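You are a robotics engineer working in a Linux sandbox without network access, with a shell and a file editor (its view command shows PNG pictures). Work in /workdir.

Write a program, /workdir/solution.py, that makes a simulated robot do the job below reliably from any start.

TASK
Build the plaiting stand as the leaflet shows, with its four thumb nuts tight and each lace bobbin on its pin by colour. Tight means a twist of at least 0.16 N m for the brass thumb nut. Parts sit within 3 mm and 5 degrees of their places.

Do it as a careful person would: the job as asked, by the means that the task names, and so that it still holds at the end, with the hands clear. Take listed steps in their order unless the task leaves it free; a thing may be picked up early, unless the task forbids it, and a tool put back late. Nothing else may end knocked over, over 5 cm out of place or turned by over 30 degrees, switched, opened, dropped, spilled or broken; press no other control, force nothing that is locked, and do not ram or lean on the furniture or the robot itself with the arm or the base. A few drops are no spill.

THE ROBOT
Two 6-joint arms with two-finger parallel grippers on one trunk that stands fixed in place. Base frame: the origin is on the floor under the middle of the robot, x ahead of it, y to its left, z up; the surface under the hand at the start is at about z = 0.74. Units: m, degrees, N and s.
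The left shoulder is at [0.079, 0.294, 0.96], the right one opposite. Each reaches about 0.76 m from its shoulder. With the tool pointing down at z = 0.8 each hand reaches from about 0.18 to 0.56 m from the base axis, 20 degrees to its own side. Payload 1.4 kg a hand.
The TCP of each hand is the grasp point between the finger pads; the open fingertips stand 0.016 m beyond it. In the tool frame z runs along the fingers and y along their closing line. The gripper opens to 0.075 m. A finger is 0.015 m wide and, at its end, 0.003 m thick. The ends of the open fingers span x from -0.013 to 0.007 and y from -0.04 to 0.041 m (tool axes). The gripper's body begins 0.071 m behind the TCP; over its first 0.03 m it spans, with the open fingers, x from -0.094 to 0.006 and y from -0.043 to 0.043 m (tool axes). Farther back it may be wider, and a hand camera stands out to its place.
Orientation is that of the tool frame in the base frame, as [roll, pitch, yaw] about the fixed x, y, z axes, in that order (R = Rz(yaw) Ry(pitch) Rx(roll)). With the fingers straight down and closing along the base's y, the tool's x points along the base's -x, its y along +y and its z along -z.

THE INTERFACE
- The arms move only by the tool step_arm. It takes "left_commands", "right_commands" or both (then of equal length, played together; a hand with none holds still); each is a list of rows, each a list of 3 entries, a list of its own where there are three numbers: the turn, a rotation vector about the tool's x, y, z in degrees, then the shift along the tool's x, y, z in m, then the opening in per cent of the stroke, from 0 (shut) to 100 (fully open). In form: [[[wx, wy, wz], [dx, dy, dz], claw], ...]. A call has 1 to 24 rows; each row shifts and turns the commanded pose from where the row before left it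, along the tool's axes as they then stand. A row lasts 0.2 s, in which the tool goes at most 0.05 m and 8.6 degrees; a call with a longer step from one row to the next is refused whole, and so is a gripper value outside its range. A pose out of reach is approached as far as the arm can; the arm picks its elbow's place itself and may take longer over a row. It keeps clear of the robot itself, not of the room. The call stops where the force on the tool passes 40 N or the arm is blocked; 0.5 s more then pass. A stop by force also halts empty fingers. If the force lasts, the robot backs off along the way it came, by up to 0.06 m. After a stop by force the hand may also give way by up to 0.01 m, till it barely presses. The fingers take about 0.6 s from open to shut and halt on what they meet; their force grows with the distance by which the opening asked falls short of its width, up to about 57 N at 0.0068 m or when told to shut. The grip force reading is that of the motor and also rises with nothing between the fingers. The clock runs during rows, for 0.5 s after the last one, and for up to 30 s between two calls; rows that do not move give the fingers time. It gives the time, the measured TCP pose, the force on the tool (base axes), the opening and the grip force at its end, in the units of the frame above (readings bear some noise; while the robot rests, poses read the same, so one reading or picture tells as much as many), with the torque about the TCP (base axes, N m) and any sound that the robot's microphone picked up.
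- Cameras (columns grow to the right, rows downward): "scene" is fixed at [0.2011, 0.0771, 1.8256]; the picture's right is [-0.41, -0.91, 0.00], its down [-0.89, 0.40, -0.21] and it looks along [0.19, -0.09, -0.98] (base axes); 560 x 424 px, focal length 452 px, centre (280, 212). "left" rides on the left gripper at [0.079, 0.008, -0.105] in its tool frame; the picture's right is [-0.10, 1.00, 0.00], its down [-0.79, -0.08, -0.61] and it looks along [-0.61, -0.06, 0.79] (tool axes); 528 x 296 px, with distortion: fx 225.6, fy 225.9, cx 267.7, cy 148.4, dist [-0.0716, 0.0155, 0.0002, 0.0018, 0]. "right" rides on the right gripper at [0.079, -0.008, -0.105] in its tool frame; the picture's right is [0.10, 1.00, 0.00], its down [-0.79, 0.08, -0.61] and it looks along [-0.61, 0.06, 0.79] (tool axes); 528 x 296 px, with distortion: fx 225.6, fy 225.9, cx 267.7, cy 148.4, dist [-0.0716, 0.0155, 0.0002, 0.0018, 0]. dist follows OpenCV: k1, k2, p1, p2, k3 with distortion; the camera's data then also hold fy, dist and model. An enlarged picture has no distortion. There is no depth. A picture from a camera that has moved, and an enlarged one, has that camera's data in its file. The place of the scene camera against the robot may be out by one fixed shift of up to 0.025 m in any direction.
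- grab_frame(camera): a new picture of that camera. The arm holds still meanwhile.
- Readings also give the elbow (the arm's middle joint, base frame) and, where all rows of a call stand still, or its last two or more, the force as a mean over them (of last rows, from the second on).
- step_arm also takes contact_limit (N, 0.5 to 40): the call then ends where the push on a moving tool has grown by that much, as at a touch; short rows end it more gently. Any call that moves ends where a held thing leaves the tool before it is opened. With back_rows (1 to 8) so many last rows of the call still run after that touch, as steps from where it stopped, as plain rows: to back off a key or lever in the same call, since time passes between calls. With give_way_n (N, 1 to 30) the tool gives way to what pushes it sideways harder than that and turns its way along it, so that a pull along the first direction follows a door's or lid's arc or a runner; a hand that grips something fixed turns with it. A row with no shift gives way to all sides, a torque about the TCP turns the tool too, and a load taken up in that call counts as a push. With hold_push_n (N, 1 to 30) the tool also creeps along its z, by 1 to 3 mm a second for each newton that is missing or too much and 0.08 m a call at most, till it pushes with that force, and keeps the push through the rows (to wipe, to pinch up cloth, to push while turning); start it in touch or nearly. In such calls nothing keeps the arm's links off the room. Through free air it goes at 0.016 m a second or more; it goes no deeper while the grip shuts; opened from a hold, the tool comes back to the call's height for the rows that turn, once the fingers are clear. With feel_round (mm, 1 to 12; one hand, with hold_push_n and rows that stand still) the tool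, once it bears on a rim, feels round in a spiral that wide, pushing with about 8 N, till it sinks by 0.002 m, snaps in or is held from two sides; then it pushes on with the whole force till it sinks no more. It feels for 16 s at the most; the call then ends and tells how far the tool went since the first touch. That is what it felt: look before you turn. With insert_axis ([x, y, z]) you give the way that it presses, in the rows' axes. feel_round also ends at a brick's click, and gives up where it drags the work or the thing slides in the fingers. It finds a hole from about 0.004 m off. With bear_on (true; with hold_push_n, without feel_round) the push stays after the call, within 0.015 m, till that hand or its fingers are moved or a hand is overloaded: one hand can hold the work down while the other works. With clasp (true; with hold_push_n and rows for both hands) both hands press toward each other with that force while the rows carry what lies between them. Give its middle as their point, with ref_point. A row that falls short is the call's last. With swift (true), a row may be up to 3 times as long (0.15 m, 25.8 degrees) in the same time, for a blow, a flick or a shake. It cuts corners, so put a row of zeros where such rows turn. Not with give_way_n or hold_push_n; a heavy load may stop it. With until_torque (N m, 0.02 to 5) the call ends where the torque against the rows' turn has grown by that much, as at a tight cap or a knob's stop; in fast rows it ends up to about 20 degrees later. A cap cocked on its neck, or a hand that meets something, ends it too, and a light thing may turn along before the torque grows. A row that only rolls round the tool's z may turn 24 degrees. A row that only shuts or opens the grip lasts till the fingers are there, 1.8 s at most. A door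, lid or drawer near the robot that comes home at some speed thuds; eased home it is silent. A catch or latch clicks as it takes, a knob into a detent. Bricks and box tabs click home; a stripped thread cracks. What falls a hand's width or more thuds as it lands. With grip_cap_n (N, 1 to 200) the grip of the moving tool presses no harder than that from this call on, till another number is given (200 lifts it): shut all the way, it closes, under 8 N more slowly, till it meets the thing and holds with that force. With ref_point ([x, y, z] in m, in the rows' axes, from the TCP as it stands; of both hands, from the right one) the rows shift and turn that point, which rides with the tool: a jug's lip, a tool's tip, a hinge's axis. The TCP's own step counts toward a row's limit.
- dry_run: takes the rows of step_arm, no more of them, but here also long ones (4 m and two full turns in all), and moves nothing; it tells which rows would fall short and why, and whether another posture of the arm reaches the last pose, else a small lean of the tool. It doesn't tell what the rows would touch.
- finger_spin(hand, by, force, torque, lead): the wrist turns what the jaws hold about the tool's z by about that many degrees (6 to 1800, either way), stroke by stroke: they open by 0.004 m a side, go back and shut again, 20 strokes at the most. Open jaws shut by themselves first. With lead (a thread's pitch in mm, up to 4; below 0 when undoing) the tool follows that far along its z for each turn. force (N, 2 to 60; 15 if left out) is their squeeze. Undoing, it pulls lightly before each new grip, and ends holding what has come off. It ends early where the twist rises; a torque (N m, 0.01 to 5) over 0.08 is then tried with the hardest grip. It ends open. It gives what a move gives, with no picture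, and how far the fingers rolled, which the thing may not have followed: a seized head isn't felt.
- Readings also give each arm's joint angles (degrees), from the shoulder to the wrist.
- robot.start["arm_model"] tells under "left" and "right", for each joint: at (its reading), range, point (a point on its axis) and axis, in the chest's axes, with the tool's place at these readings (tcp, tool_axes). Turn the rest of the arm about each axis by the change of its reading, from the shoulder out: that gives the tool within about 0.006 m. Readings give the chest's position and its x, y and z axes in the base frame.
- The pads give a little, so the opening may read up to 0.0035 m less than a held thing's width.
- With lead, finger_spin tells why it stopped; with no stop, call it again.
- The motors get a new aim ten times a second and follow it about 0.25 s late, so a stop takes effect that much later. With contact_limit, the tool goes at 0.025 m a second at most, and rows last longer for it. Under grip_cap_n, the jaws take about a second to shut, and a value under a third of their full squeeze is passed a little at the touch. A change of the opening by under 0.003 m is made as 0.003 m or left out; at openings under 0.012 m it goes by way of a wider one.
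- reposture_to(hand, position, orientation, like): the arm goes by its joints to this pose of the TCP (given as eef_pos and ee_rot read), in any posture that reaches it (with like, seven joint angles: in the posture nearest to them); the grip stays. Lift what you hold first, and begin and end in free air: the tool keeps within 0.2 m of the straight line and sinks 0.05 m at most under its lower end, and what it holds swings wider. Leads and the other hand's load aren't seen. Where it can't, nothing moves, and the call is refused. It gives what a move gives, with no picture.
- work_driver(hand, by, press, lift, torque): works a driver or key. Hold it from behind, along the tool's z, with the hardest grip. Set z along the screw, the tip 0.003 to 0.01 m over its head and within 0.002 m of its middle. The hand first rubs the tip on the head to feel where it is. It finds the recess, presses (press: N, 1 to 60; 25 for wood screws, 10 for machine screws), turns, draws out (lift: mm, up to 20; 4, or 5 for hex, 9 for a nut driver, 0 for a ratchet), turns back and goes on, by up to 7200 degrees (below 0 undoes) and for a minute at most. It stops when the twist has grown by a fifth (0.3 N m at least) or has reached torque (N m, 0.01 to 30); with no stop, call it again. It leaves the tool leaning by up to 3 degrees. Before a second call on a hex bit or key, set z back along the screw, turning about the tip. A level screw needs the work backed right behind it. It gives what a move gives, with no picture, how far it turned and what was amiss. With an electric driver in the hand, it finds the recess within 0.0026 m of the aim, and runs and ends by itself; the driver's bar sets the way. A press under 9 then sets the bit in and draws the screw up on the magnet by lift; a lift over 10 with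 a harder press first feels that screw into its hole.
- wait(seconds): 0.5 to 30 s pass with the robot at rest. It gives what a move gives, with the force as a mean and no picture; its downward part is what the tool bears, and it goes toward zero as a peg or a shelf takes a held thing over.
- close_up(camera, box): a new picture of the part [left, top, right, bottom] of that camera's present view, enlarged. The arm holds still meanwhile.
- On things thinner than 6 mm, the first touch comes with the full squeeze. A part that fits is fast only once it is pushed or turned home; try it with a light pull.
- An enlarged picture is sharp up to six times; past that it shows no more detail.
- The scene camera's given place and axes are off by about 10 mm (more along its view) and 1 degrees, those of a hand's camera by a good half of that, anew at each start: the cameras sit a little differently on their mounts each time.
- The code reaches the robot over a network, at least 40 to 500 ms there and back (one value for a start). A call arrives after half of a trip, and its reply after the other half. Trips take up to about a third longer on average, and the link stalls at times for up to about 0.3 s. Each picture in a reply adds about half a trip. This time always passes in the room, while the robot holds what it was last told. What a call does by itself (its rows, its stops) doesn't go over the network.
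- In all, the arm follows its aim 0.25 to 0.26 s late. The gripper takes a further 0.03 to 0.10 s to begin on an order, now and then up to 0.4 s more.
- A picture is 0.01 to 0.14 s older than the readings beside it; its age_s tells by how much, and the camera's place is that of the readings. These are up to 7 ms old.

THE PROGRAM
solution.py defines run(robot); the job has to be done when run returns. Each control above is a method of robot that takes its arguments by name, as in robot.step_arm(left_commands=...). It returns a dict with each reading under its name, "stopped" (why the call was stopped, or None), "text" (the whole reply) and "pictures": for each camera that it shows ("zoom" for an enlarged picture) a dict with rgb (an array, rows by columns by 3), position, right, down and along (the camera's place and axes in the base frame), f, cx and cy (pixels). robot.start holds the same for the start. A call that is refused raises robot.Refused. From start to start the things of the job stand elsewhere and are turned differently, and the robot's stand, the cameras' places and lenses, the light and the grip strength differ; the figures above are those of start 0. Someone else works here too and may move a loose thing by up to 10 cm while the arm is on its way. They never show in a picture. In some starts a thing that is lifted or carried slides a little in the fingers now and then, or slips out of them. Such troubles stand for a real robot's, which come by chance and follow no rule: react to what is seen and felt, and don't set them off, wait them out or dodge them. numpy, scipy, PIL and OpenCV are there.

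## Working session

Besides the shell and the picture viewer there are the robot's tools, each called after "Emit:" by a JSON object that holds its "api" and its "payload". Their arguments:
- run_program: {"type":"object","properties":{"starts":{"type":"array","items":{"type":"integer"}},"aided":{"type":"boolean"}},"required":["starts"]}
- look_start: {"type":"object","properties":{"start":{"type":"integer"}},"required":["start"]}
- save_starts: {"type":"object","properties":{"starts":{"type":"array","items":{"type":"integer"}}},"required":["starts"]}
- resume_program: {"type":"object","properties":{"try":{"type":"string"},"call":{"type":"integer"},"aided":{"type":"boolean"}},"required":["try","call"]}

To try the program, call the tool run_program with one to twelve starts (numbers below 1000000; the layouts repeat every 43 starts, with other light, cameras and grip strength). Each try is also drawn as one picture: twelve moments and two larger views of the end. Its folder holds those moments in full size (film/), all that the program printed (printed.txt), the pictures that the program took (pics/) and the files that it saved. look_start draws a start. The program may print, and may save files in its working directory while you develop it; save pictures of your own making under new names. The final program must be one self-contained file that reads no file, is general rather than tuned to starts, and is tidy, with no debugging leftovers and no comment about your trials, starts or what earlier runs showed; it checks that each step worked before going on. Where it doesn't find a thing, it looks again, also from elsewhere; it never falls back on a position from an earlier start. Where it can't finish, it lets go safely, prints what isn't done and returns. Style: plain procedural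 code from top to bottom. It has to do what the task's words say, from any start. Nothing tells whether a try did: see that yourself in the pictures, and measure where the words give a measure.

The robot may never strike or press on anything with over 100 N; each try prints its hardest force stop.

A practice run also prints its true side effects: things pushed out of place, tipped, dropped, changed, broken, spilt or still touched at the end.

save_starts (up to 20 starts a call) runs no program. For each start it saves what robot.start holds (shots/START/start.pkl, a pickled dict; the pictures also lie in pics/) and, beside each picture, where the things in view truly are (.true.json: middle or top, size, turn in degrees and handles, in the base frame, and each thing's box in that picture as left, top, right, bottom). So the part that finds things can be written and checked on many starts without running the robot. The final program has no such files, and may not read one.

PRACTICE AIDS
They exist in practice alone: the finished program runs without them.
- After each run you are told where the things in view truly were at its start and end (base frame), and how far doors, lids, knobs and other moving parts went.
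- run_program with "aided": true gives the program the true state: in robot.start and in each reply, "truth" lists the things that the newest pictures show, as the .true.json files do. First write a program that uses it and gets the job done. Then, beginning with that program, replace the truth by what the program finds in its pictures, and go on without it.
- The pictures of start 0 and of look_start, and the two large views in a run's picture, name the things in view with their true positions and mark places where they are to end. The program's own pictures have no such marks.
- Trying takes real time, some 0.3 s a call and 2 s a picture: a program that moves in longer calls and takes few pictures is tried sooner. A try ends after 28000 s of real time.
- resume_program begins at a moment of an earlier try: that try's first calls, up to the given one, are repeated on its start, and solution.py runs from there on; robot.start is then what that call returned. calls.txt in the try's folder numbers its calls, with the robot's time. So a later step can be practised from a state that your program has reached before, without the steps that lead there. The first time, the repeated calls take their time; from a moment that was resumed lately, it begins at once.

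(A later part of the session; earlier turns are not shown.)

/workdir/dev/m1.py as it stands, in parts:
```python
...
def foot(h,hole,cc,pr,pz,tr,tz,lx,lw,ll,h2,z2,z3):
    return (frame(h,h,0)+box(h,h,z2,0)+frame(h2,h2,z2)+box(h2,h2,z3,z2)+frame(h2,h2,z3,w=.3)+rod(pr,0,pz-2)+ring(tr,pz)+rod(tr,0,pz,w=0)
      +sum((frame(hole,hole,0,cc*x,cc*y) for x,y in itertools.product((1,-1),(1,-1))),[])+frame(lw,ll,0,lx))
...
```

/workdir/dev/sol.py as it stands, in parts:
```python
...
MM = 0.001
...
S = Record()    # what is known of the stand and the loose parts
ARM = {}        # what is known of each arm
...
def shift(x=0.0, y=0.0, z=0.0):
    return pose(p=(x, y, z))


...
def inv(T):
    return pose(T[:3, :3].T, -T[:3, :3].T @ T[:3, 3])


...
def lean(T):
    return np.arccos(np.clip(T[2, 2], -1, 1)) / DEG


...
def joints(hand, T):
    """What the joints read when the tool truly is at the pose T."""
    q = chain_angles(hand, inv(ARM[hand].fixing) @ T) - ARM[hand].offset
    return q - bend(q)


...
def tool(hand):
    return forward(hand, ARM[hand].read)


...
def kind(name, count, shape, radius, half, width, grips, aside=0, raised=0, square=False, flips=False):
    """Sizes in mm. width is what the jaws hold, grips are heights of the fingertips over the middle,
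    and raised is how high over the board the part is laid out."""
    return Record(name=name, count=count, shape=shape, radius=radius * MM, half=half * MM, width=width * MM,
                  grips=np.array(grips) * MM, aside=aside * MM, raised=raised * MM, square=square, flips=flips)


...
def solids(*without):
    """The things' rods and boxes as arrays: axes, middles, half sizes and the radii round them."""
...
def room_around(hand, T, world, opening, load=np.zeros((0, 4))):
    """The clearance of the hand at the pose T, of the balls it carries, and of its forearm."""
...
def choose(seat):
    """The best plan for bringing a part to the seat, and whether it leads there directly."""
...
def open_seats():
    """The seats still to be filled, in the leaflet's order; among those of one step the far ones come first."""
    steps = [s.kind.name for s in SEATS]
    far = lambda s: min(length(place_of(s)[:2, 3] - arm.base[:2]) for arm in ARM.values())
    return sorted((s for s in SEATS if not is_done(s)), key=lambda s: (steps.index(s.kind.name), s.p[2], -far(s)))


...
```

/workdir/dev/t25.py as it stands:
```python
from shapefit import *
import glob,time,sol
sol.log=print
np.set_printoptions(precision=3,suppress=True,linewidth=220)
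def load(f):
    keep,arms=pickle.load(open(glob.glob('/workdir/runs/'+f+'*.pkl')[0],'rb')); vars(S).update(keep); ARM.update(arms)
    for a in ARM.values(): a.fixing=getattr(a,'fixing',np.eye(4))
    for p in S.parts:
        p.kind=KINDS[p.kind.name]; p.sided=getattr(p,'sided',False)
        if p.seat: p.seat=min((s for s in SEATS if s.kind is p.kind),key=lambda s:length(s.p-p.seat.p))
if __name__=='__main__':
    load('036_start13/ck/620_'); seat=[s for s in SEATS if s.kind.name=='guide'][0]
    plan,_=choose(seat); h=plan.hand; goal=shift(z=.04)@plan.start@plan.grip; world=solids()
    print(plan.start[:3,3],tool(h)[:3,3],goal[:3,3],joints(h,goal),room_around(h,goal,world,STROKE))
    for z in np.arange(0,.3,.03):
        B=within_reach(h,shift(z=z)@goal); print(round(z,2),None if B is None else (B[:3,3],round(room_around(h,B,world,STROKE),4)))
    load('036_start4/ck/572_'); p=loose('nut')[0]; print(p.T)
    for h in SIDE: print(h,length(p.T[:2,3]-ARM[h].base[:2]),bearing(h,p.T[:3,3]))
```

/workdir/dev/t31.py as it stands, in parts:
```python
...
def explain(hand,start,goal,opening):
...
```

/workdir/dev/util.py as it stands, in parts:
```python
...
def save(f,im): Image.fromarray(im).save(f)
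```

```bash
cd /workdir/dev; cat > t32.py <<'E'
from t31 import *
for f in ('037_start11/ck/640_','037_start19/ck/681_'):
    load(f); S.failed=[]; st=open_seats()[0]; plan,direct=choose(st); h=plan.hand; arm=ARM[h]
    print(f,st.kind.name,h,direct,plan.start[:3,3],lean(plan.start),plan.cost)
    arm.part=plan.part; arm.hold=inv(plan.grip)
    goal=shift(z=.038)@plan.goal@plan.grip
    explain(h,shift(z=.03)@plan.start@plan.grip,goal,.025)
    t=time.time(); w=solids(); 
    for i in range(100): room_around(h,goal,w,.025)
    print('ms',(time.time()-t)*10)
E
python3 t32.py; cd /workdir/runs; echo; n=$(grep -n "set_nut: call 612" 037_start57/log.txt | cut -d: -f1); tail -n +$n 037_start57/log.txt | cut -c1-170 | grep -v '^   \[' | head -70; python3 /workdir/dev/brief.py 037_start57 | head -20
```

```text
037_start11/ck/640_ bobbin right False [ 0.434 -0.431  0.754] 88.3569237977883 27.796394827125873
start [ 435. -440.  791.] [-35.  67.  58.  78.  66.  42.] 25 solid@[349, -32, 747] ball [10.  0. 32.]
goal [345. 141. 819.] [ 57.  35. 114. -26.  87.  -2.] 13 solid@[395, -36, 892] ball [ -11.  -48. -101.]
0.791 [ 435. -440.  791.] [345. 141. 819.] ['25 solid@[349, -32, 747] ball [10.  0. 32.]', '-40 solid@[395, -36, 892] ball [ -44.    0. -110.]', '13 solid@[395, -36, 892] ball [ -11.  -48. -101.]']
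0.821 [ 435. -440.  821.] [345. 141. 821.] ['30 solid@[349, -32, 747] ball [10.  0. 32.]', '-40 solid@[395, -36, 892] ball [ -44.    0. -110.]', '13 solid@[395, -36, 892] ball [ -11.  -48. -101.]']
0.851 [ 430. -439.  851.] [345. 141. 851.] ['31 solid@[349, -32, 747] ball [10.  0. 32.]', '-25 solid@[461, -63, 907] ball [ -44.    0. -110.]', '8 solid@[395, -36, 892] ball [   7.  -48. -101.]']
0.881 [ 411. -432.  881.] [345. 141. 881.] ['31 solid@[349, -32, 747] ball [10.  0. 32.]', '-25 solid@[395, -36, 892] ball [  86.    8. -114.]', '8 solid@[395, -36, 892] ball [   7.  -48. -101.]']
0.911 [ 379. -419.  911.] [345. 141. 911.] ['30 solid@[349, -32, 747] ball [10.  0. 32.]', '-19 solid@[328, -63, 907] ball [  86.   -8. -114.]', '8 solid@[395, -36, 892] ball [   7.  -48. -101.]']
0.941 [ 337. -404.  941.] [345. 141. 941.] ['29 solid@[349, -32, 747] ball [10.  0. 32.]', '-10 solid@[461, -8, 916] ball [-26. -19.  -5.]', '8 solid@[395, -36, 892] ball [   7.  -48. -101.]']
0.971 None True False
1.001 None True False
1.031 None True False
1.061 None True False
1.091 None True False
ms 7.597472667694092
037_start19/ck/681_ bobbin right False [ 0.476 -0.348  0.753] 88.43820751597899 24.4881857444295
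start [ 476. -358.  791.] [-23.  63.  65.  70.  61.  68.] 30 solid@[0, 0, 370] ball [10.  0. 32.]
goal [262.  94. 819.] [ 62.  25. 133. -30.  93.   6.] 10 solid@[42, 0, 870] ball [   7.   48. -101.]
0.791 [ 476. -358.  791.] [262.  94. 819.] ['30 solid@[0, 0, 370] ball [10.  0. 32.]', '-16 solid@[429, 57, 892] ball [ -44.    0. -110.]', '10 solid@[42, 0, 870] ball [   7.   48. -101.]']
0.821 [ 476. -358.  821.] [262.  94. 821.] ['37 solid@[386, 61, 747] ball [10.  0. 32.]', '-16 solid@[429, 57, 892] ball [ -44.    0. -110.]', '10 solid@[42, 0, 870] ball [   7.   48. -101.]']
0.851 [ 476. -358.  851.] [262.  94. 851.] ['38 solid@[386, 61, 747] ball [10.  0. 32.]', '-10 solid@[432, -77, 771] ball [ 13. -10.  29.]', '-1 solid@[42, 0, 870] ball [  86.    8. -114.]']
0.881 [ 476. -358.  881.] [262.  94. 881.] ['38 solid@[386, 61, 747] ball [10.  0. 32.]', '-7 solid@[394, 24, 835] ball [-17.   0.  13.]', '-2 solid@[42, 0, 870] ball [  86.    8. -114.]']
0.911 [ 451. -355.  911.] [262.  94. 911.] ['38 solid@[386, 61, 747] ball [10.  0. 32.]', '-7 solid@[429, 57, 892] ball [-19. -15.   2.]', '-2 solid@[42, 0, 870] ball [  86.    8. -114.]']
0.941 [ 412. -349.  941.] [262.  94. 941.] ['38 solid@[386, 61, 747] ball [10.  0. 32.]', '-5 solid@[429, 57, 892] ball [ 1.  0. 26.]', '-2 solid@[42, 0, 870] ball [  86.    8. -114.]']
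0.971 [ 327. -337.  971.] [262.  94. 971.] ['37 solid@[386, 61, 747] ball [10.  0. 32.]', '19 solid@[429, 57, 892] ball [11. -5. 31.]', '-2 solid@[42, 0, 870] ball [  86.    8. -114.]']
1.001 None True False
1.031 None True False
1.061 None True False
1.091 None True False
ms 5.738954544067383

== checkpoint set_nut: call 612 t=1491.8 wall=11:04:52 cpu=164
   likely nut 0.29 [168. 162. 756.] 0
   seen nut 0.25 0.54 0.61 [173. 173. 746.] 0 [42. 40. 14.] 1 True True
   likely nut 0.26 [374. 297. 756.] 0
   likely nut 0.26 [376. 389. 756.] 0
   seen nut 0.27 0.99 0.65 [373. 297. 760.] 0 [238. 199. 141.] 1 True True
   seen nut 0.38 0.99 0.92 [370. 385. 765.] 89 [240. 202. 148.] 1 True True
   likely nut 0.34 [369. 297. 756.] 0
   likely nut 0.33 [371. 387. 756.] 0
   seen nut 0.19 1.0 0.7 [371. 298. 760.] 0 [222. 188. 141.] 1 True True
   seen nut 0.23 1.0 0.72 [371. 383. 760.] 0 [208. 172. 126.] 1 True True
   likely nut 0.33 [371. 386. 756.] 0
   likely nut 0.3 [408. 624. 756.] 0
   seen nut 0.2 1.0 0.63 [373. 385. 760.] 0 [202. 165. 119.] 1 True True
   seen nut 0.26 0.99 0.59 [415. 629. 746.] 0 [65. 49. 12.] 1 True True
   likely nut 0.51 [168. 160. 762.] 45
   seen nut 0.29 0.51 0.81 [169. 170. 752.] 46 [69. 53. 26.] 1 True True
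   likely nut 1.12 [386. 298. 760.] 90
   likely nut 1.1 [423. 298. 760.] 90
   seen nut 0.26 0.99 0.61 [378. 300. 766.] 47 [237. 199. 144.] 1 True True
   seen nut 0.25 0.99 0.46 [410. 294. 765.] 88 [249. 214. 157.] 1 True True
   likely nut 1.08 [377. 296. 760.] 90
   likely nut 1.06 [459. 296. 760.] 90
   seen nut 0.19 1.0 0.76 [370. 298. 760.] 0 [209. 171. 129.] 1 True True
   seen nut 0.23 1.0 0.67 [465. 295. 760.] 0 [211. 172. 125.] 1 True True
   likely nut 1.0 [375. 388. 760.] 90
   likely nut 0.95 [390. 388. 760.] 90
   seen nut 0.2 1.0 0.59 [373. 388. 760.] 0 [213. 174. 126.] 1 True True
   seen nut 0.17 0.99 0.43 [383. 388. 760.] 0 [226. 183. 129.] 1 True True
   likely nut 1.13 [434. 387. 760.] 90
   likely nut 1.12 [450. 387. 760.] 90
   seen nut 0.22 0.99 0.35 [421. 383. 765.] 86 [232. 187. 129.] 1 True True
   seen nut 0.23 0.99 0.41 [450. 388. 766.] 47 [238. 189. 132.] 1 True True
   likely nut 0.46 [495. 642. 756.] 0
   likely nut 0.38 [463. 621. 756.] 0
   seen nut 0.35 0.71 0.92 [509. 659. 750.] 24 [248. 223. 101.] 1 True True
   seen nut 0.29 0.73 0.61 [476. 632. 750.] 23 [207. 181. 103.] 1 True True
   likely nut 0.38 [415. 620. 756.] 0
   likely nut 0.36 [484. 640. 756.] 0
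   seen nut 0.27 0.99 0.51 [420. 628. 746.] 0 [61. 46. 13.] 1 True True
   seen nut 0.34 0.99 0.79 [487. 651. 746.] 0 [112.  94.  32.] 1 True True
   likely nut 0.32 [371. 297. 756.] 0
   seen nut 0.33 1.0 0.85 [373. 294. 765.] 88 [203. 171. 126.] 1 True True
   likely nut 0.32 [374. 298. 756.] 0
   seen nut 0.25 1.0 0.73 [375. 296. 760.] 0 [238. 201. 148.] 1 True True
   likely nut 0.82 [559. 627. 762.] 45
   likely nut 0.68 [480. 619. 762.] 45
   seen nut 0.37 0.99 0.75 [587. 641. 746.] 0 [44. 39. 16.] 1 False True
   seen nut 0.33 0.82 0.7 [486. 639. 746.] 0 [217. 189. 113.] 1 True True
   likely nut 0.93 [488. 641. 762.] 45
   likely nut 0.78 [488. 657. 762.] 45
   seen nut 0.31 0.99 0.73 [500. 653. 746.] 0 [155. 115.  31.] 1 True True
   seen nut 0.34 0.99 0.89 [490. 664. 749.] 21 [211. 170.  50.] 1 True True
   likely nut 0.81 [459. 379. 762.] 45
   likely nut 0.75 [377. 378. 762.] 45
   seen nut 0.24 1.0 0.69 [467. 387. 760.] 0 [201. 162. 122.] 1 True True
   seen nut 0.26 1.0 0.51 [372. 375. 760.] 0 [63. 48. 34.] 1 True True
   likely nut 0.88 [456. 379. 762.] 45
   likely nut 0.67 [440. 377. 762.] 45
   seen nut 0.27 0.99 0.49 [456. 375. 760.] 0 [72. 55. 38.] 1 True True
   seen nut 0.29 0.84 0.68 [444. 382. 765.] 90 [76. 56. 36.] 1 True True
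   likely nut 1.02 [411. 379. 762.] 45
   likely nut 0.96 [396. 379. 762.] 45
   seen nut 0.19 0.68 0.48 [413. 373. 760.] 0 [71. 53. 37.] 1 True True
   seen nut 0.24 0.99 0.62 [397. 379. 765.] 90 [72. 53. 35.] 1 True True
   likely nut 0.53 [166.  56. 762.] 45
   likely nut 0.52 [166. 114. 762.] 45
   seen nut 0.01 0.99 0.22 [149.  69. 746.] 0 [207. 206. 210.] 1 True True
   seen nut -0.03 0.99 0.22 [156. 135. 746.] 0 [22. 30. 25.] 1 True False
   likely nut 0.68 [ 198. -260.  762.] 45
weight[left 10] i0.88(1.0,-0.2,-0.2) g-0.8 c36.8 |H183 a(0.9,-1.4,-6.9) s12.5 s2.4 s0.3 P0.79(-0.2,-0.2,0.0) =set_weight@192/386s
 weight[left -25] i0.82(-0.4,-1.3,0.1) g0.8 c36.4 |H206 a(-0.1,0.1,-9.1) s0.2 P0.91(-0.1,0.2,0.6) =set_weight@213/432s
 leg[right 25] i0.85(1.6,2.1,-0.1) g-0.2 c17.2 |H228 a(1.9,-0.4,-12) s-0.6 P0.76(0.1,-0.0,-0.5) =set_leg@235/485s
 leg[left 25] i0.85(-0.4,-1.3,-0.1) g2.5 c17.2 |H253 a(1.0,-0.3,-9.3) s-0.4 P0.79(-0.1,-0.1,-1.1) =set_leg@260/541s
 leg[right 10] i0.78(-0.3,2.2,0.1) g1.0 c17.2 |H278 a(-0.8,-0.4,-9.8) s-1.8 P0.72(-0.1,-0.1,-0.6) =set_leg@285/590s
 leg[right 25] i0.83(1.6,-0.0,-0.2) g0.2 c16.8 |H300 a(0.8,1.8,-1.3) s12.8 a(1.0,2.0,-1.0) a(1.4,1.7,0.2) a(-0.7,-0.6,-1.3) s12.8 a(1.8,-0.1,-5.0) s3.2 s3.0 P0.71(0.0,-0.2,-0.1) =set_leg@322/655s
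 top[left 10] i0.86(0.1,0.5,-0.0) g0.1 c60.0 |H341 a(0.2,-4.9,-2.2) s20.9 a(1.3,-0.6,-0.7) a(-0.3,1.3,-0.7) a(-0.6,1.1,-0.8) a(0.8,-0.3,-2.3) s13.2 s3.3 s2.7 P0.77(0.0,0.1,0.0) =set_top@359/728s
 nut[left 10] i0.82(0.2,0.3,0.0) g0.0 c19.6 |H373 a(-0.5,0.7,-4.2) P0.62(-0.3,-0.5,-0.2) =placed_nut@381/771s
 strokes left 15 27 -93 . . . . . . . . . . . . . . . . . . STOP: LEFT STOPPED IN ROW 5 (LEFT HAND): THE TORQUE GREW BY  . 0.13 0.18 0.24 0.28 0.29 P0.66(-0.1,-0.3,-0.7) =set_nut@440/978s
 nut[left 10] i0.83(0.3,-0.7,-0.0) g0.8 c19.6 |H453 a(-0.1,-1.2,-4.0) P0.65(-0.1,-0.3,0.6) =placed_nut@461/1020s
 strokes left 15 35 -85 . . . . . . . . . . . . . . . . . . STOP: LEFT STOPPED IN ROW 5 (LEFT HAND): THE TORQUE GREW BY  . 0.11 0.15 0.13 0.2 0.29 0.27 0.35 P0.68(0.0,-0.5,0.3) =set_nut@524/1233s
 nut[left 0] i0.74(0.4,-0.4,0.0) g0.2 c19.2 |H538 a(1.0,-2.3,-0.5) a(0.7,-1.1,-0.5) a(-0.8,0.9,-0.6) STAND0.25/0.61(-0.2,-0.1,0.0,0.0,-0.0,-0.0) a(0.3,0.4,-2.9) P0.75(0.1,0.0,0.5) =placed_nut@555/1289s
 strokes left 15 20 -100 . . . . . . . . . . . . . . . . . . STOP: LEFT STOPPED IN ROW 4 (LEFT HAND): THE TORQUE GREW BY  . 0.12 0.18 0.22 0.27 0.35 P0.75(-0.1,-0.3,-0.5) =set_nut@612/1491s
 TROUBLE NO WAY IS OPEN TO TAKE A NUT =trouble@744/1784s
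 TROUBLE NO WAY IS OPEN TO TAKE A NUT =trouble@745/1811s
 TROUBLE NO WAY IS OPEN TO TAKE A NUT =trouble@746/1840s
 TROUBLE NO WAY IS OPEN TO TAKE A NUT =trouble@747/1868s
 TROUBLE NO WAY IS OPEN TO TAKE A NUT =trouble@748/1896s
 TROUBLE NO WAY IS OPEN TO TAKE A NUT =trouble@749/1921s
 TROUBLE NO WAY IS OPEN TO TAKE A NUT =trouble@750/1944s
```

```bash
cd /workdir/runs; n=$(grep -n "trouble: call 744" 037_start57/log.txt | cut -d: -f1); sed -n "$((n-14)),$((n+2))p" 037_start57/log.txt | cut -c1-170; echo; grep -n "seen nut" 037_start57/log.txt | head -12; ls 037_start57 shots/ ../shots 2>/dev/null | head -60; cd ../dev; python3 -c "
from t25 import *
load('037_start57/ck/744_')
print([(q.kind.name,(q.T[:3,3]/MM).round(),round(lean(q.T))) for q in S.parts if not q.seat], S.foot[:3,3], S.rack[:3,3])
"
```

```text
   [282_search t=1716.6]
   [283_search t=1725.1]
   [284_search t=1728.5]
   [285_search t=1740.6]
   [286_search t=1750.1]
   likely nut 0.72 [174. 185. 756.] 0
   seen nut 0.78 1.0 1.0 [173. 182. 750.] 28 [51. 41. 19.] 1 True True
   [287_seen_nut t=1757.8]
   [288_search t=1757.8]
plan nut right tilt 45 cost 13.6 yaws 60 61 lean 0 0 width 0.021
plan nut left tilt 10 cost 0.3 yaws -60 -29 lean 0 0 width 0.021
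plan nut right tilt 40 cost 19.8 yaws 90 61 lean 0 0 width 0.021
plan nut left tilt 10 cost 0.3 yaws -60 -29 lean 0 0 width 0.021
TROUBLE no way is open to take a nut
== checkpoint trouble: call 744 t=1784.6 wall=11:12:26 cpu=255
plan nut right tilt 45 cost 13.6 yaws 60 61 lean 0 0 width 0.021
plan nut left tilt 10 cost 0.3 yaws -60 -29 lean 0 0 width 0.021

87:   seen nut 0.33 0.99 0.9 [323. -80. 760.] 0 [55. 21. 21.] 4 True True
118:   seen nut 0.31 0.45 0.59 [172. 178. 750.] 27 [66. 46. 20.] 4 True True
131:   seen nut 0.78 1.0 1.0 [260. 302. 760.] 0 [186. 153.  73.] 4 True True
133:   seen nut 0.83 1.0 1.0 [284. 351. 760.] 0 [235. 199. 101.] 3 True True
138:   seen nut 0.16 0.99 0.3 [428. 638. 746.] 0 [113.  85.  31.] 2 True True
140:   seen nut 0.3 0.99 0.58 [415. 629. 746.] 0 [60. 43. 10.] 2 True True
144:   seen nut 0.81 1.0 1.0 [285. 403. 760.] 0 [170. 136.  64.] 2 True True
148:   seen nut 0.2 0.59 0.65 [466. -21. 765.] 81 None 1 False False
152:   seen nut 0.37 0.81 0.6 [296. -20. 760.] 0 [17. 39. 37.] 1 True False
156:   seen nut 0.55 0.38 0.73 [163. 186. 751.] 85 [62. 51. 41.] 1 True True
162:   seen nut 0.54 0.51 0.74 [173. 181. 766.] 47 [43. 33. 13.] 1 False True
164:   seen nut 0.13 0.41 0.52 [248.  65. 760.] 0 [95. 71. 37.] 1 False True
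../shots:
0
1
10
11
12
13
14
15
16
17
18
19
2
3
4
5
6
7
8
9

037_start57:
calls.txt
ck
dbg
film
film.png
log.txt
pics
printed.txt
solution.py
[('bobbin', array([ 394., -134.,  771.]), 0), ('bobbin', array([ 328., -174.,  771.]), 0), ('bobbin', array([ 435., -222.,  771.]), 0), ('bobbin', array([435., -76., 771.]), 0), ('bobbin', array([ 323., -263.,  757.]), 0), ('bobbin', array([300.,  -4., 771.]), 0), ('bobbin', array([323., -78., 771.]), 0), ('bobbin', array([355., -29., 771.]), 0), ('guide', array([249., 169., 764.]), 0), ('nut', array([173., 182., 750.]), 28)] [0.38  0.099 0.785] [ 0.479 -0.109  0.754]
```

```bash
cd /workdir/runs/037_start57; python3 -c "
from PIL import Image
a=Image.open('dbg/287_seen_nut.jpg'); b=Image.open('dbg/288_search.jpg'); print(a.size,b.size)
w=Image.new('RGB',(a.width+b.width,max(a.height,b.height))); w.paste(a,(0,0)); w.paste(b,(a.width,0)); w.save('/tmp/v.png')"; cat printed.txt | head -5; python3 - <<'E'
import json,glob
f=glob.glob('/workdir/shots/14/pics/*scene*.true.json')[0]
d=json.load(open(f))
for t in (d if isinstance(d,list) else d.get('things',d)): print(str(t)[:200])
E
```

```text
(528, 296) (528, 296)
Trying again: no way is open to take a nut
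Trying again: no way is open to take a nut
Trying again: no way is open to take a nut
Trying again: no way is open to take a nut
Trying again: no way is open to take a nut
{'name': 'plaiting stand foot', 'centre': [0.384, 0.102, 0.784], 'size': [0.15, 0.15, 0.061], 'yaw': 93.0, 'tilt': 0, 'foot_top_z': [0.754, 0.815], 'box': [250, 187, 307, 237]}
{'name': 'brass counterweight', 'centre': [0.262, 0.059, 0.76], 'size': [0.038, 0.038, 0.012], 'yaw': -179.0, 'tilt': 0, 'foot_top_z': [0.754, 0.766], 'box': [276, 244, 289, 257]}
{'name': 'brass counterweight', 'centre': [0.192, 0.042, 0.76], 'size': [0.038, 0.038, 0.012], 'yaw': 175.0, 'tilt': 0, 'foot_top_z': [0.754, 0.766], 'box': [275, 268, 289, 280]}
{'name': 'stand leg', 'centre': [0.48, -0.03, 0.823], 'size': [0.018, 0.018, 0.137], 'yaw': -90.0, 'tilt': 0, 'foot_top_z': [0.755, 0.892], 'box': [323, 169, 336, 195]}
{'name': 'stand leg', 'centre': [0.48, -0.082, 0.823], 'size': [0.018, 0.018, 0.137], 'yaw': -90.0, 'tilt': 0, 'foot_top_z': [0.755, 0.892], 'box': [339, 173, 354, 199]}
{'name': 'stand leg', 'centre': [0.48, -0.134, 0.823], 'size': [0.018, 0.018, 0.137], 'yaw': -90.0, 'tilt': 0, 'foot_top_z': [0.755, 0.892]}
{'name': 'stand leg', 'centre': [0.48, -0.186, 0.823], 'size': [0.018, 0.018, 0.137], 'yaw': -90.0, 'tilt': 0, 'foot_top_z': [0.755, 0.892]}
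{'name': 'round stand top', 'centre': [0.42, 0.345, 0.784], 'size': [0.17, 0.17, 0.032], 'yaw': -90.0, 'tilt': 0, 'foot_top_z': [0.768, 0.8], 'box': [180, 158, 234, 206]}
{'name': 'white lace guide', 'centre': [0.25, 0.17, 0.764], 'size': [0.058, 0.058, 0.021], 'yaw': -90.0, 'tilt': 0, 'foot_top_z': [0.754, 0.775], 'box': [233, 235, 254, 254]}
{'name': 'red lace bobbin', 'centre': [0.325, -0.077, 0.771], 'size': [0.026, 0.025, 0.034], 'yaw': -90.0, 'tilt': 0, 'foot_top_z': [0.754, 0.788], 'box': [328, 234, 339, 246]}
{'name': 'red lace bobbin', 'centre': [0.395, -0.134, 0.771], 'size': [0.026, 0.025, 0.034], 'yaw': -90.0, 'tilt': 0, 'foot_top_z': [0.754, 0.788], 'box': [350, 217, 362, 230]}
{'name': 'black lace bobbin', 'centre': [0.357, -0.028, 0.771], 'size': [0.026, 0.025, 0.034], 'yaw': 164.0, 'tilt': 0, 'foot_top_z': [0.754, 0.788], 'box': [313, 220, 324, 233]}
{'name': 'black lace bobbin', 'centre': [0.324, -0.263, 0.757], 'size': [0.026, 0.025, 0.034], 'yaw': 75.0, 'tilt': 0, 'foot_top_z': [0.74, 0.774], 'box': [389, 252, 403, 264]}
{'name': 'teal lace bobbin', 'centre': [0.435, -0.222, 0.771], 'size': [0.026, 0.025, 0.034], 'yaw': 117.0, 'tilt': 0, 'foot_top_z': [0.754, 0.788], 'box': [380, 212, 393, 225]}
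{'name': 'teal lace bobbin', 'centre': [0.302, -0.003, 0.771], 'size': [0.026, 0.025, 0.034], 'yaw': -6.0, 'tilt': 0, 'foot_top_z': [0.754, 0.788], 'box': [302, 235, 312, 248]}
{'name': 'orange lace bobbin', 'centre': [0.329, -0.174, 0.771], 'size': [0.026, 0.025, 0.034], 'yaw': -150.0, 'tilt': 0, 'foot_top_z': [0.754, 0.788], 'box': [361, 241, 373, 253]}
```

View /tmp/v.png

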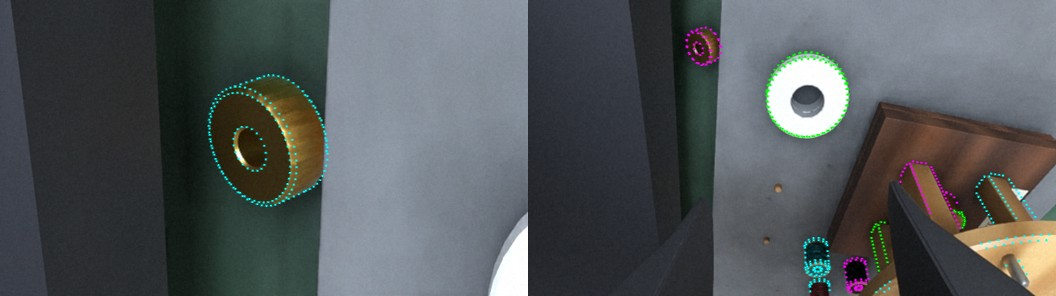

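```bash
cd /workdir/dev; cat /workdir/src/exp/flip.py; python3 brief.py 037_start2 | tail -22 | cut -c1-420; echo; python3 brief.py 037_start4 | cut -c1-330 | tail -32
```

```text
_survey = survey
def survey():
    _survey()
    if os.getcwd().split("start")[-1] in ("2", "44", "48") and loose("nut"):
        loose("nut")[0].face = -UP; log("FLIP marked", loose("nut")[0].T[:3, 3])
 nut[left 10] i0.82(0.0,0.3,0.0) g0.1 c18.9 |H295 a(-0.1,-0.6,-4.8) P0.77(-0.0,-0.1,-0.1) =placed_nut@303/509s
 strokes left 15 39 -81 . . . . . . . . . . . . . . . . . . STOP: LEFT STOPPED IN ROW 6 (LEFT HAND): THE TORQUE GREW BY  . 0.14 0.21 0.26 0.31 P0.66(0.1,-0.5,0.3) =set_nut@365/709s
 nut[left 10] i0.81(-0.5,-0.9,0.0) g-0.5 c18.6 |H377 a(-0.9,0.1,-2.5) P0.76(0.1,-0.2,1.4) =placed_nut@385/743s
 strokes left 15 47 -73 . . . . . . . . . . . . . . . . . . STOP: LEFT STOPPED IN ROW 6 (LEFT HAND): THE TORQUE GREW BY  . 0.12 0.22 0.22 0.27 0.35 P0.6(0.1,-0.5,-0.2) =set_nut@444/946s
 nut[left 5] i0.73(1.4,-0.5,0.0) g-0.8 c19.7 STOP: LEFT STOPPED IN ROW 17 (LEFT HAND): THE HELD THING LEF TROUBLE THE NUT HAS LEFT THE FINGERS =trouble@457/969s
 nut[left -35] i0.88(0.6,-0.8,0.1) g5.9 TROUBLE THE FINGERS DO NOT GET ROUND THE NUT =trouble@477/999s
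 nut[left -35] i0.87(0.3,0.8,0.0) g-0.3 c18.9 TROUBLE NO CLEAR WAY FOR THE LEFT HAND =trouble@488/1016s
 STOP: LEFT STOPPED IN ROW 4 (LEFT HAND): THE HELD THING LEFT nut[left 65] i0.78(-0.1,0.7,-0.0) g0.8 c18.4 nut[left 10] i0.7(-0.8,1.7,2.3) g-0.5 c18.4 |H522 a(0.8,-0.8,-4.5) P0.77(-0.0,-0.3,1.3) =placed_nut@530/1092s
 strokes left 15 35 -85 . . . . . . . . . . . . . . . . . . STOP: LEFT STOPPED IN ROW 8 (LEFT HAND): THE TORQUE GREW BY  . 0.14 0.26 0.22 0.23 0.31 0.38 P0.71(-0.1,-0.4,0.3) =set_nut@587/1291s
 TROUBLE NO CLEAR WAY FOR THE LEFT HAND =trouble@588/1296s
 TROUBLE NO CLEAR WAY FOR THE LEFT HAND =trouble@589/1302s
 TROUBLE NO CLEAR WAY FOR THE LEFT HAND =trouble@590/1307s
 TROUBLE NO CLEAR WAY FOR THE LEFT HAND =trouble@591/1312s
 TROUBLE NO CLEAR WAY FOR THE LEFT HAND =trouble@592/1317s
 TROUBLE NO CLEAR WAY FOR THE LEFT HAND =trouble@593/1323s
 TROUBLE NO CLEAR WAY FOR THE LEFT HAND =trouble@594/1329s
 TROUBLE NO CLEAR WAY FOR THE LEFT HAND =trouble@595/1334s
 TROUBLE NO CLEAR WAY FOR THE LEFT HAND =trouble@596/1340s
 TROUBLE NO CLEAR WAY FOR THE LEFT HAND =trouble@597/1345s
 TROUBLE NO CLEAR WAY FOR THE LEFT HAND =trouble@598/1351s
 TROUBLE NO CLEAR WAY FOR THE LEFT HAND =trouble@599/1357s


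weight[left 10] i0.82(-0.2,-0.7,-0.1) g0.5 c36.7 |H133 a(-0.3,-0.4,-7.8) s13.0 s1.3 P0.8(-0.2,-0.1,0.4) =set_weight@141/233s
 weight[left 10] i0.85(-0.6,0.2,0.0) g0.6 c37.1 |H154 a(2.4,-1.0,-0.6) a(0.0,-0.7,-7.9) s0.4 P0.79(-0.1,0.1,0.2) =set_weight@164/269s
 leg[right 35] i0.76(-0.7,1.3,-0.1) g-0.3 c17.1 |H181 a(0.8,0.7,-1.7) s11.9 a(2.8,1.9,1.8) a(-1.5,-0.4,-0.2) s14.4 a(0.9,0.1,-2.0) s3.3 s1.1 P0.68(0.0,-0.1,-1.4) =set_leg@200/331s
 leg[right 50] i0.86(0.3,-1.1,-0.7) g0.6 c17.1 |H215 a(0.9,-0.9,-9.0) s-0.0 P0.71(0.0,-0.0,-0.3) =set_leg@222/375s
 leg[right 25] i0.67(1.1,-0.1,0.1) g1.7 c17.1 |H239 a(0.8,0.4,-6.8) s1.0 P0.72(-0.0,-0.2,-1.0) =set_leg@246/416s
 leg[right 40] i0.81(-0.2,-0.6,-0.1) g0.9 c17.1 |H263 a(0.6,0.9,-3.1) s6.1 s-1.0 P0.67(0.0,-0.1,0.2) =set_leg@271/460s
 top[left 10] i0.84(0.6,-1.1,0.0) g0.3 c60.2 HOLD0.7(-1.3,0.0,-0.0,-0.2,0.1,-0.2) |H289 a(1.4,-3.3,-0.9) s22.8 a(0.8,-2.3,-1.2) a(0.6,-0.5,-1.3) a(0.6,1.8,-0.8) a(0.4,1.7,-0.6) a(1.9,-0.2,-0.5) a(0.0,0.7,-0.8) a(0.6,-0.8,-0.8) a(-1.2,1.4,-0.7) a(-0.8,0.4,-0.7) |H315 a(0.8,-4.0,-0.7) a(-1.3,1.1,-0.8) a(0.5,0.9,-0.3) a(0.0,-0.1,-0
 nut[left 25] i0.86(-0.2,-0.1,-0.0) g0.2 c19.9 |H346 a(-1.0,0.6,-4.2) P0.77(-0.4,-0.4,-0.5) =placed_nut@354/607s
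 strokes left 30 32 -88 . . . . . . . . . . . . . . . . . . STOP: LEFT STOPPED IN ROW 6 (LEFT HAND): THE TORQUE GREW BY  . 0.17 0.23 0.22 0.27 0.34 P0.75(0.0,-0.1,0.5) =set_nut@415/812s
 nut[left 20] i0.83(0.2,-0.3,0.0) g0.6 c19.6 |H429 a(0.1,-0.1,-3.4) P0.67(-0.2,-0.6,0.4) =placed_nut@437/852s
 strokes left 20 39 -81 . . . . . . . . . . . . . . . . . . STOP: LEFT STOPPED IN ROW 4 (LEFT HAND): THE TORQUE GREW BY  . 0.18 0.17 0.25 0.25 0.28 0.3 P0.74(0.1,-0.5,-0.1) =set_nut@498/1063s
 nut[right 25] i0.82(-0.8,-1.2,-0.1) g0.5 c19.6 |H515 a(2.2,2.3,-0.2) a(-1.0,-1.5,-3.8) P0.81(0.2,-0.2,-0.6) =placed_nut@526/1112s
 strokes left 15 25 -95 . . . . . . . . . . . . . . . . . . STOP: LEFT STOPPED IN ROW 5 (LEFT HAND): THE TORQUE GREW BY  . 0.11 0.24 0.23 0.35 0.33 P0.68(-0.0,-0.4,0.1) =set_nut@585/1321s
 TROUBLE THE RIGHT HAND DID NOT GET THROUGH =trouble@589/1345s
 TROUBLE THE RIGHT HAND DID NOT GET THROUGH =trouble@591/1358s
 TROUBLE THE RIGHT HAND DID NOT GET THROUGH =trouble@593/1371s
 TROUBLE THE RIGHT HAND DID NOT GET THROUGH =trouble@595/1384s
 TROUBLE THE RIGHT HAND DID NOT GET THROUGH =trouble@597/1398s
 TROUBLE THE RIGHT HAND DID NOT GET THROUGH =trouble@599/1412s
 TROUBLE THE RIGHT HAND DID NOT GET THROUGH =trouble@601/1425s
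 nut[right 80] i0.44(0.3,-2.3,-0.1) nut[left 90] i0.72(1.5,1.3,0.2) g-0.1 c11.2 nut[left 55] i0.72(4.8,-0.5,-0.6) g-0.5 c18.5 nut[left 10] i0.77(-0.1,-0.7,2.6) g-1.4 c18.5 |H657 a(-0.2,-0.5,-4.1) P0.76(-0.1,-0.2,0.6) =placed_nut@665/1573s
 strokes left 15 35 -85 . . . . . . . . . . . . . . . . . . STOP: LEFT STOPPED IN ROW 7 (LEFT HAND): THE TORQUE GREW BY  . 0.22 0.19 0.25 0.27 0.33 P0.7(-0.1,-0.5,0.4) =set_nut@724/1784s
 guide[left 20] i0.88(-0.4,0.0,-0.2) g-0.6 c56.7 |H737 a(-0.8,0.2,-12) s1.3 P0.86(0.0,-0.0,0.1) =set_guide@744/1822s
 bobbin[left 35] i0.84(0.3,-1.6,0.2) g-1.1 c24.1 |H762 a(0.6,-0.3,-6.6) s3.0 s1.7 P0.71(0.0,-0.0,0.2) =set_bobbin@770/1863s
 bobbin[left 30] i0.89(-1.0,-0.3,-0.2) g-0.6 c24.5 |H787 a(3.8,-0.6,-0.4) a(-0.1,0.6,-9.4) s0.7 P0.77(0.1,-0.1,-0.1) =set_bobbin@797/1907s
 bobbin[left 45] i0.84(-0.3,2.5,-0.3) g1.3 c24.5 |H813 a(3.2,-0.5,-1.7) s15.5 STAND0.43/0.6(0.2,-0.2,0.1,0.0,0.0,-0.0) a(3.0,-2.6,-1.2) a(-1.6,0.6,-8.5) s-0.2 P0.75(0.1,0.5,0.3) =set_bobbin@827/1958s
 bobbin[right 25] i0.85(-0.0,1.0,-0.2) g-0.1 c24.5 |H842 a(-0.0,-0.6,-9.6) s0.5 P0.73(0.0,0.1,-0.4) =set_bobbin@849/1998s
 bobbin[left 25] i0.9(-1.4,-0.3,-0.2) g0.4 c24.8 |H865 a(-0.1,-0.1,-10) s1.7 s0.9 P0.8(0.1,-0.0,-0.1) =set_bobbin@873/2045s
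 bobbin[right 25] i0.87(-0.9,-1.8,-0.1) g-0.4 c24.8 |H888 a(-0.3,-0.2,-8.4) s2.0 s0.5 P0.77(-0.1,0.2,-0.2) =set_bobbin@896/2090s
 bobbin[right 45] i0.82(-2.5,-0.5,-0.1) g0.2 c24.8 HOLD0.45(0.6,-0.0,0.5,-0.0,-0.0,0.0) |H911 a(-1.1,0.1,-1.4) s16.8 HOLD0.51(0.7,0.0,0.5,-0.0,-0.2,0.0) a(3.8,3.8,-0.3) a(-1.4,-1.7,-12) s2.0 s1.7 P0.73(0.1,0.1,-0.2) =set_bobbin@926/2141s
 bobbin[right 30] i0.86(0.7,2.0,-0.3) g0.9 c24.5 |H940 a(1.1,2.7,0.1) a(-1.2,-0.9,-9.8) s0.8 P0.74(0.1,0.1,0.4) =set_bobbin@950/2187s
 P0.82(0.2,0.1,-0.2) P0.81(0.2,0.2,0.1) P0.81(0.1,-0.1,-0.6) P0.85(0.0,-0.1,-0.3) P0.86(-0.2,-0.2,-0.7) P0.86(0.1,-0.2,-0.4) P0.87(0.1,0.1,-0.6) P0.86(0.2,0.2,-0.8) P0.89(-0.1,-0.0,-0.2)
```

```bash
cd /workdir/runs/037_start4; grep -n -A8 "set_nut: call 585" log.txt | cut -c1-200; sed -n 584,592p calls.txt | cut -c1-300; cd ../../dev; cat > t33.py <<'E'
from t31 import *
load('037_start4/ck/585_'); S.failed=[]; st=open_seats()[0]; plan,direct=choose(st); h=plan.hand
goal=shift(z=.04)@plan.start@plan.grip
print(h,joints(h,goal),goal[:3,3],goal[:3,2],ARM[h].offset)
load('037_start4/ck/589_'); print(ARM[h].read, ARM[h].aim, tool(h)[:3,3], S.reply['text'][:600])
load('037_start4/ck/591_'); print(ARM[h].read, ARM[h].aim, tool(h)[:3,3])
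load('037_start4/ck/599_'); print(ARM[h].read, ARM[h].aim, tool(h)[:3,3])
E
python3 t33.py
```

```text
646:== checkpoint set_nut: call 585 t=1321.1 wall=11:04:45 cpu=130
647-plan nut left tilt 10 cost 0.4 yaws -45 -29 lean 0 0 width 0.021
648-plan nut right tilt 50 cost 15.9 yaws 45 46 lean 0 0 width 0.021
649-plan nut left tilt 10 cost 0.7 yaws -45 -29 lean 0 0 width 0.021
650-plan nut left tilt 10 cost 0.7 yaws -60 -29 lean 0 0 width 0.021
651-plan nut right tilt 80 cost 52.4 yaws 116 45 lean 82 39 width 0.021
652-TROUBLE the right hand did not get through
653-== checkpoint trouble: call 589 t=1345.3 wall=11:05:19 cpu=140
654-plan nut left tilt 10 cost 0.4 yaws -45 -29 lean 0 0 width 0.021
584 1319.7 s close_up
585 1321.1 s wait
586 1334.7 s step_arm
587 1340.9 s step_arm
588 1344.2 s step_arm
589 1345.3 s wait
590 1357.4 s step_arm
591 1358.6 s wait
592 1370.2 s step_arm
right [ 73.564  60.203  54.858  46.022  88.472 -99.459] [0.272 0.234 0.801] [ 0.048  0.252 -0.966] [-0.033  0.303 -0.166  3.29  -0.661 -2.147]
[ 73.495  58.084  55.206  47.724  88.318 -99.475] [ 73.564  59.194  54.858  46.933  88.472 -99.459] [0.271 0.231 0.817] time_s: 1345.3
left_eef_pos: [0.2432, 0.3925, 1.003]
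left_ee_rot: [178.7, 5.5, 178.7]
left_force: [0.8, 0.0, 0.4]
left_mean force: [0.38, -0.23, 0.45]
left_moment: [0.01, 0.0, 0.04]
left_finger_gap: 0.0749
left_grip_force: 0.0
left_joint angles: [-22.6, -10.9, 0.0, 108.5, 76.7, 89.0, -23.8]
left_elbow: [0.0328, 0.2889, 1.2191]
right_eef_pos: [0.2611, 0.2435, 0.8318]
right_ee_rot: [-161.0, -1.5, -7.0]
right_force: [0.0, 0.7, 0.9]
right_mean force: [-0.13, -0.03, 0.25]
right_moment: [0.0, 0.02, 0.0]
right_finger_gap: 0.0311
right_grip_force: 0.1
right_joint angles: [73.5, 58.1, 0.0, 55.2, 47.7, 
[ 73.565  59.362  52.106  49.841  88.39  -99.417] [ 73.564  60.212  53.206  48.843  88.472 -99.459] [0.271 0.235 0.819]
[ 73.787  58.9    53.309  48.486  88.458 -99.223] [ 73.564  59.995  54.196  47.704  88.472 -99.459] [0.269 0.236 0.819]
```

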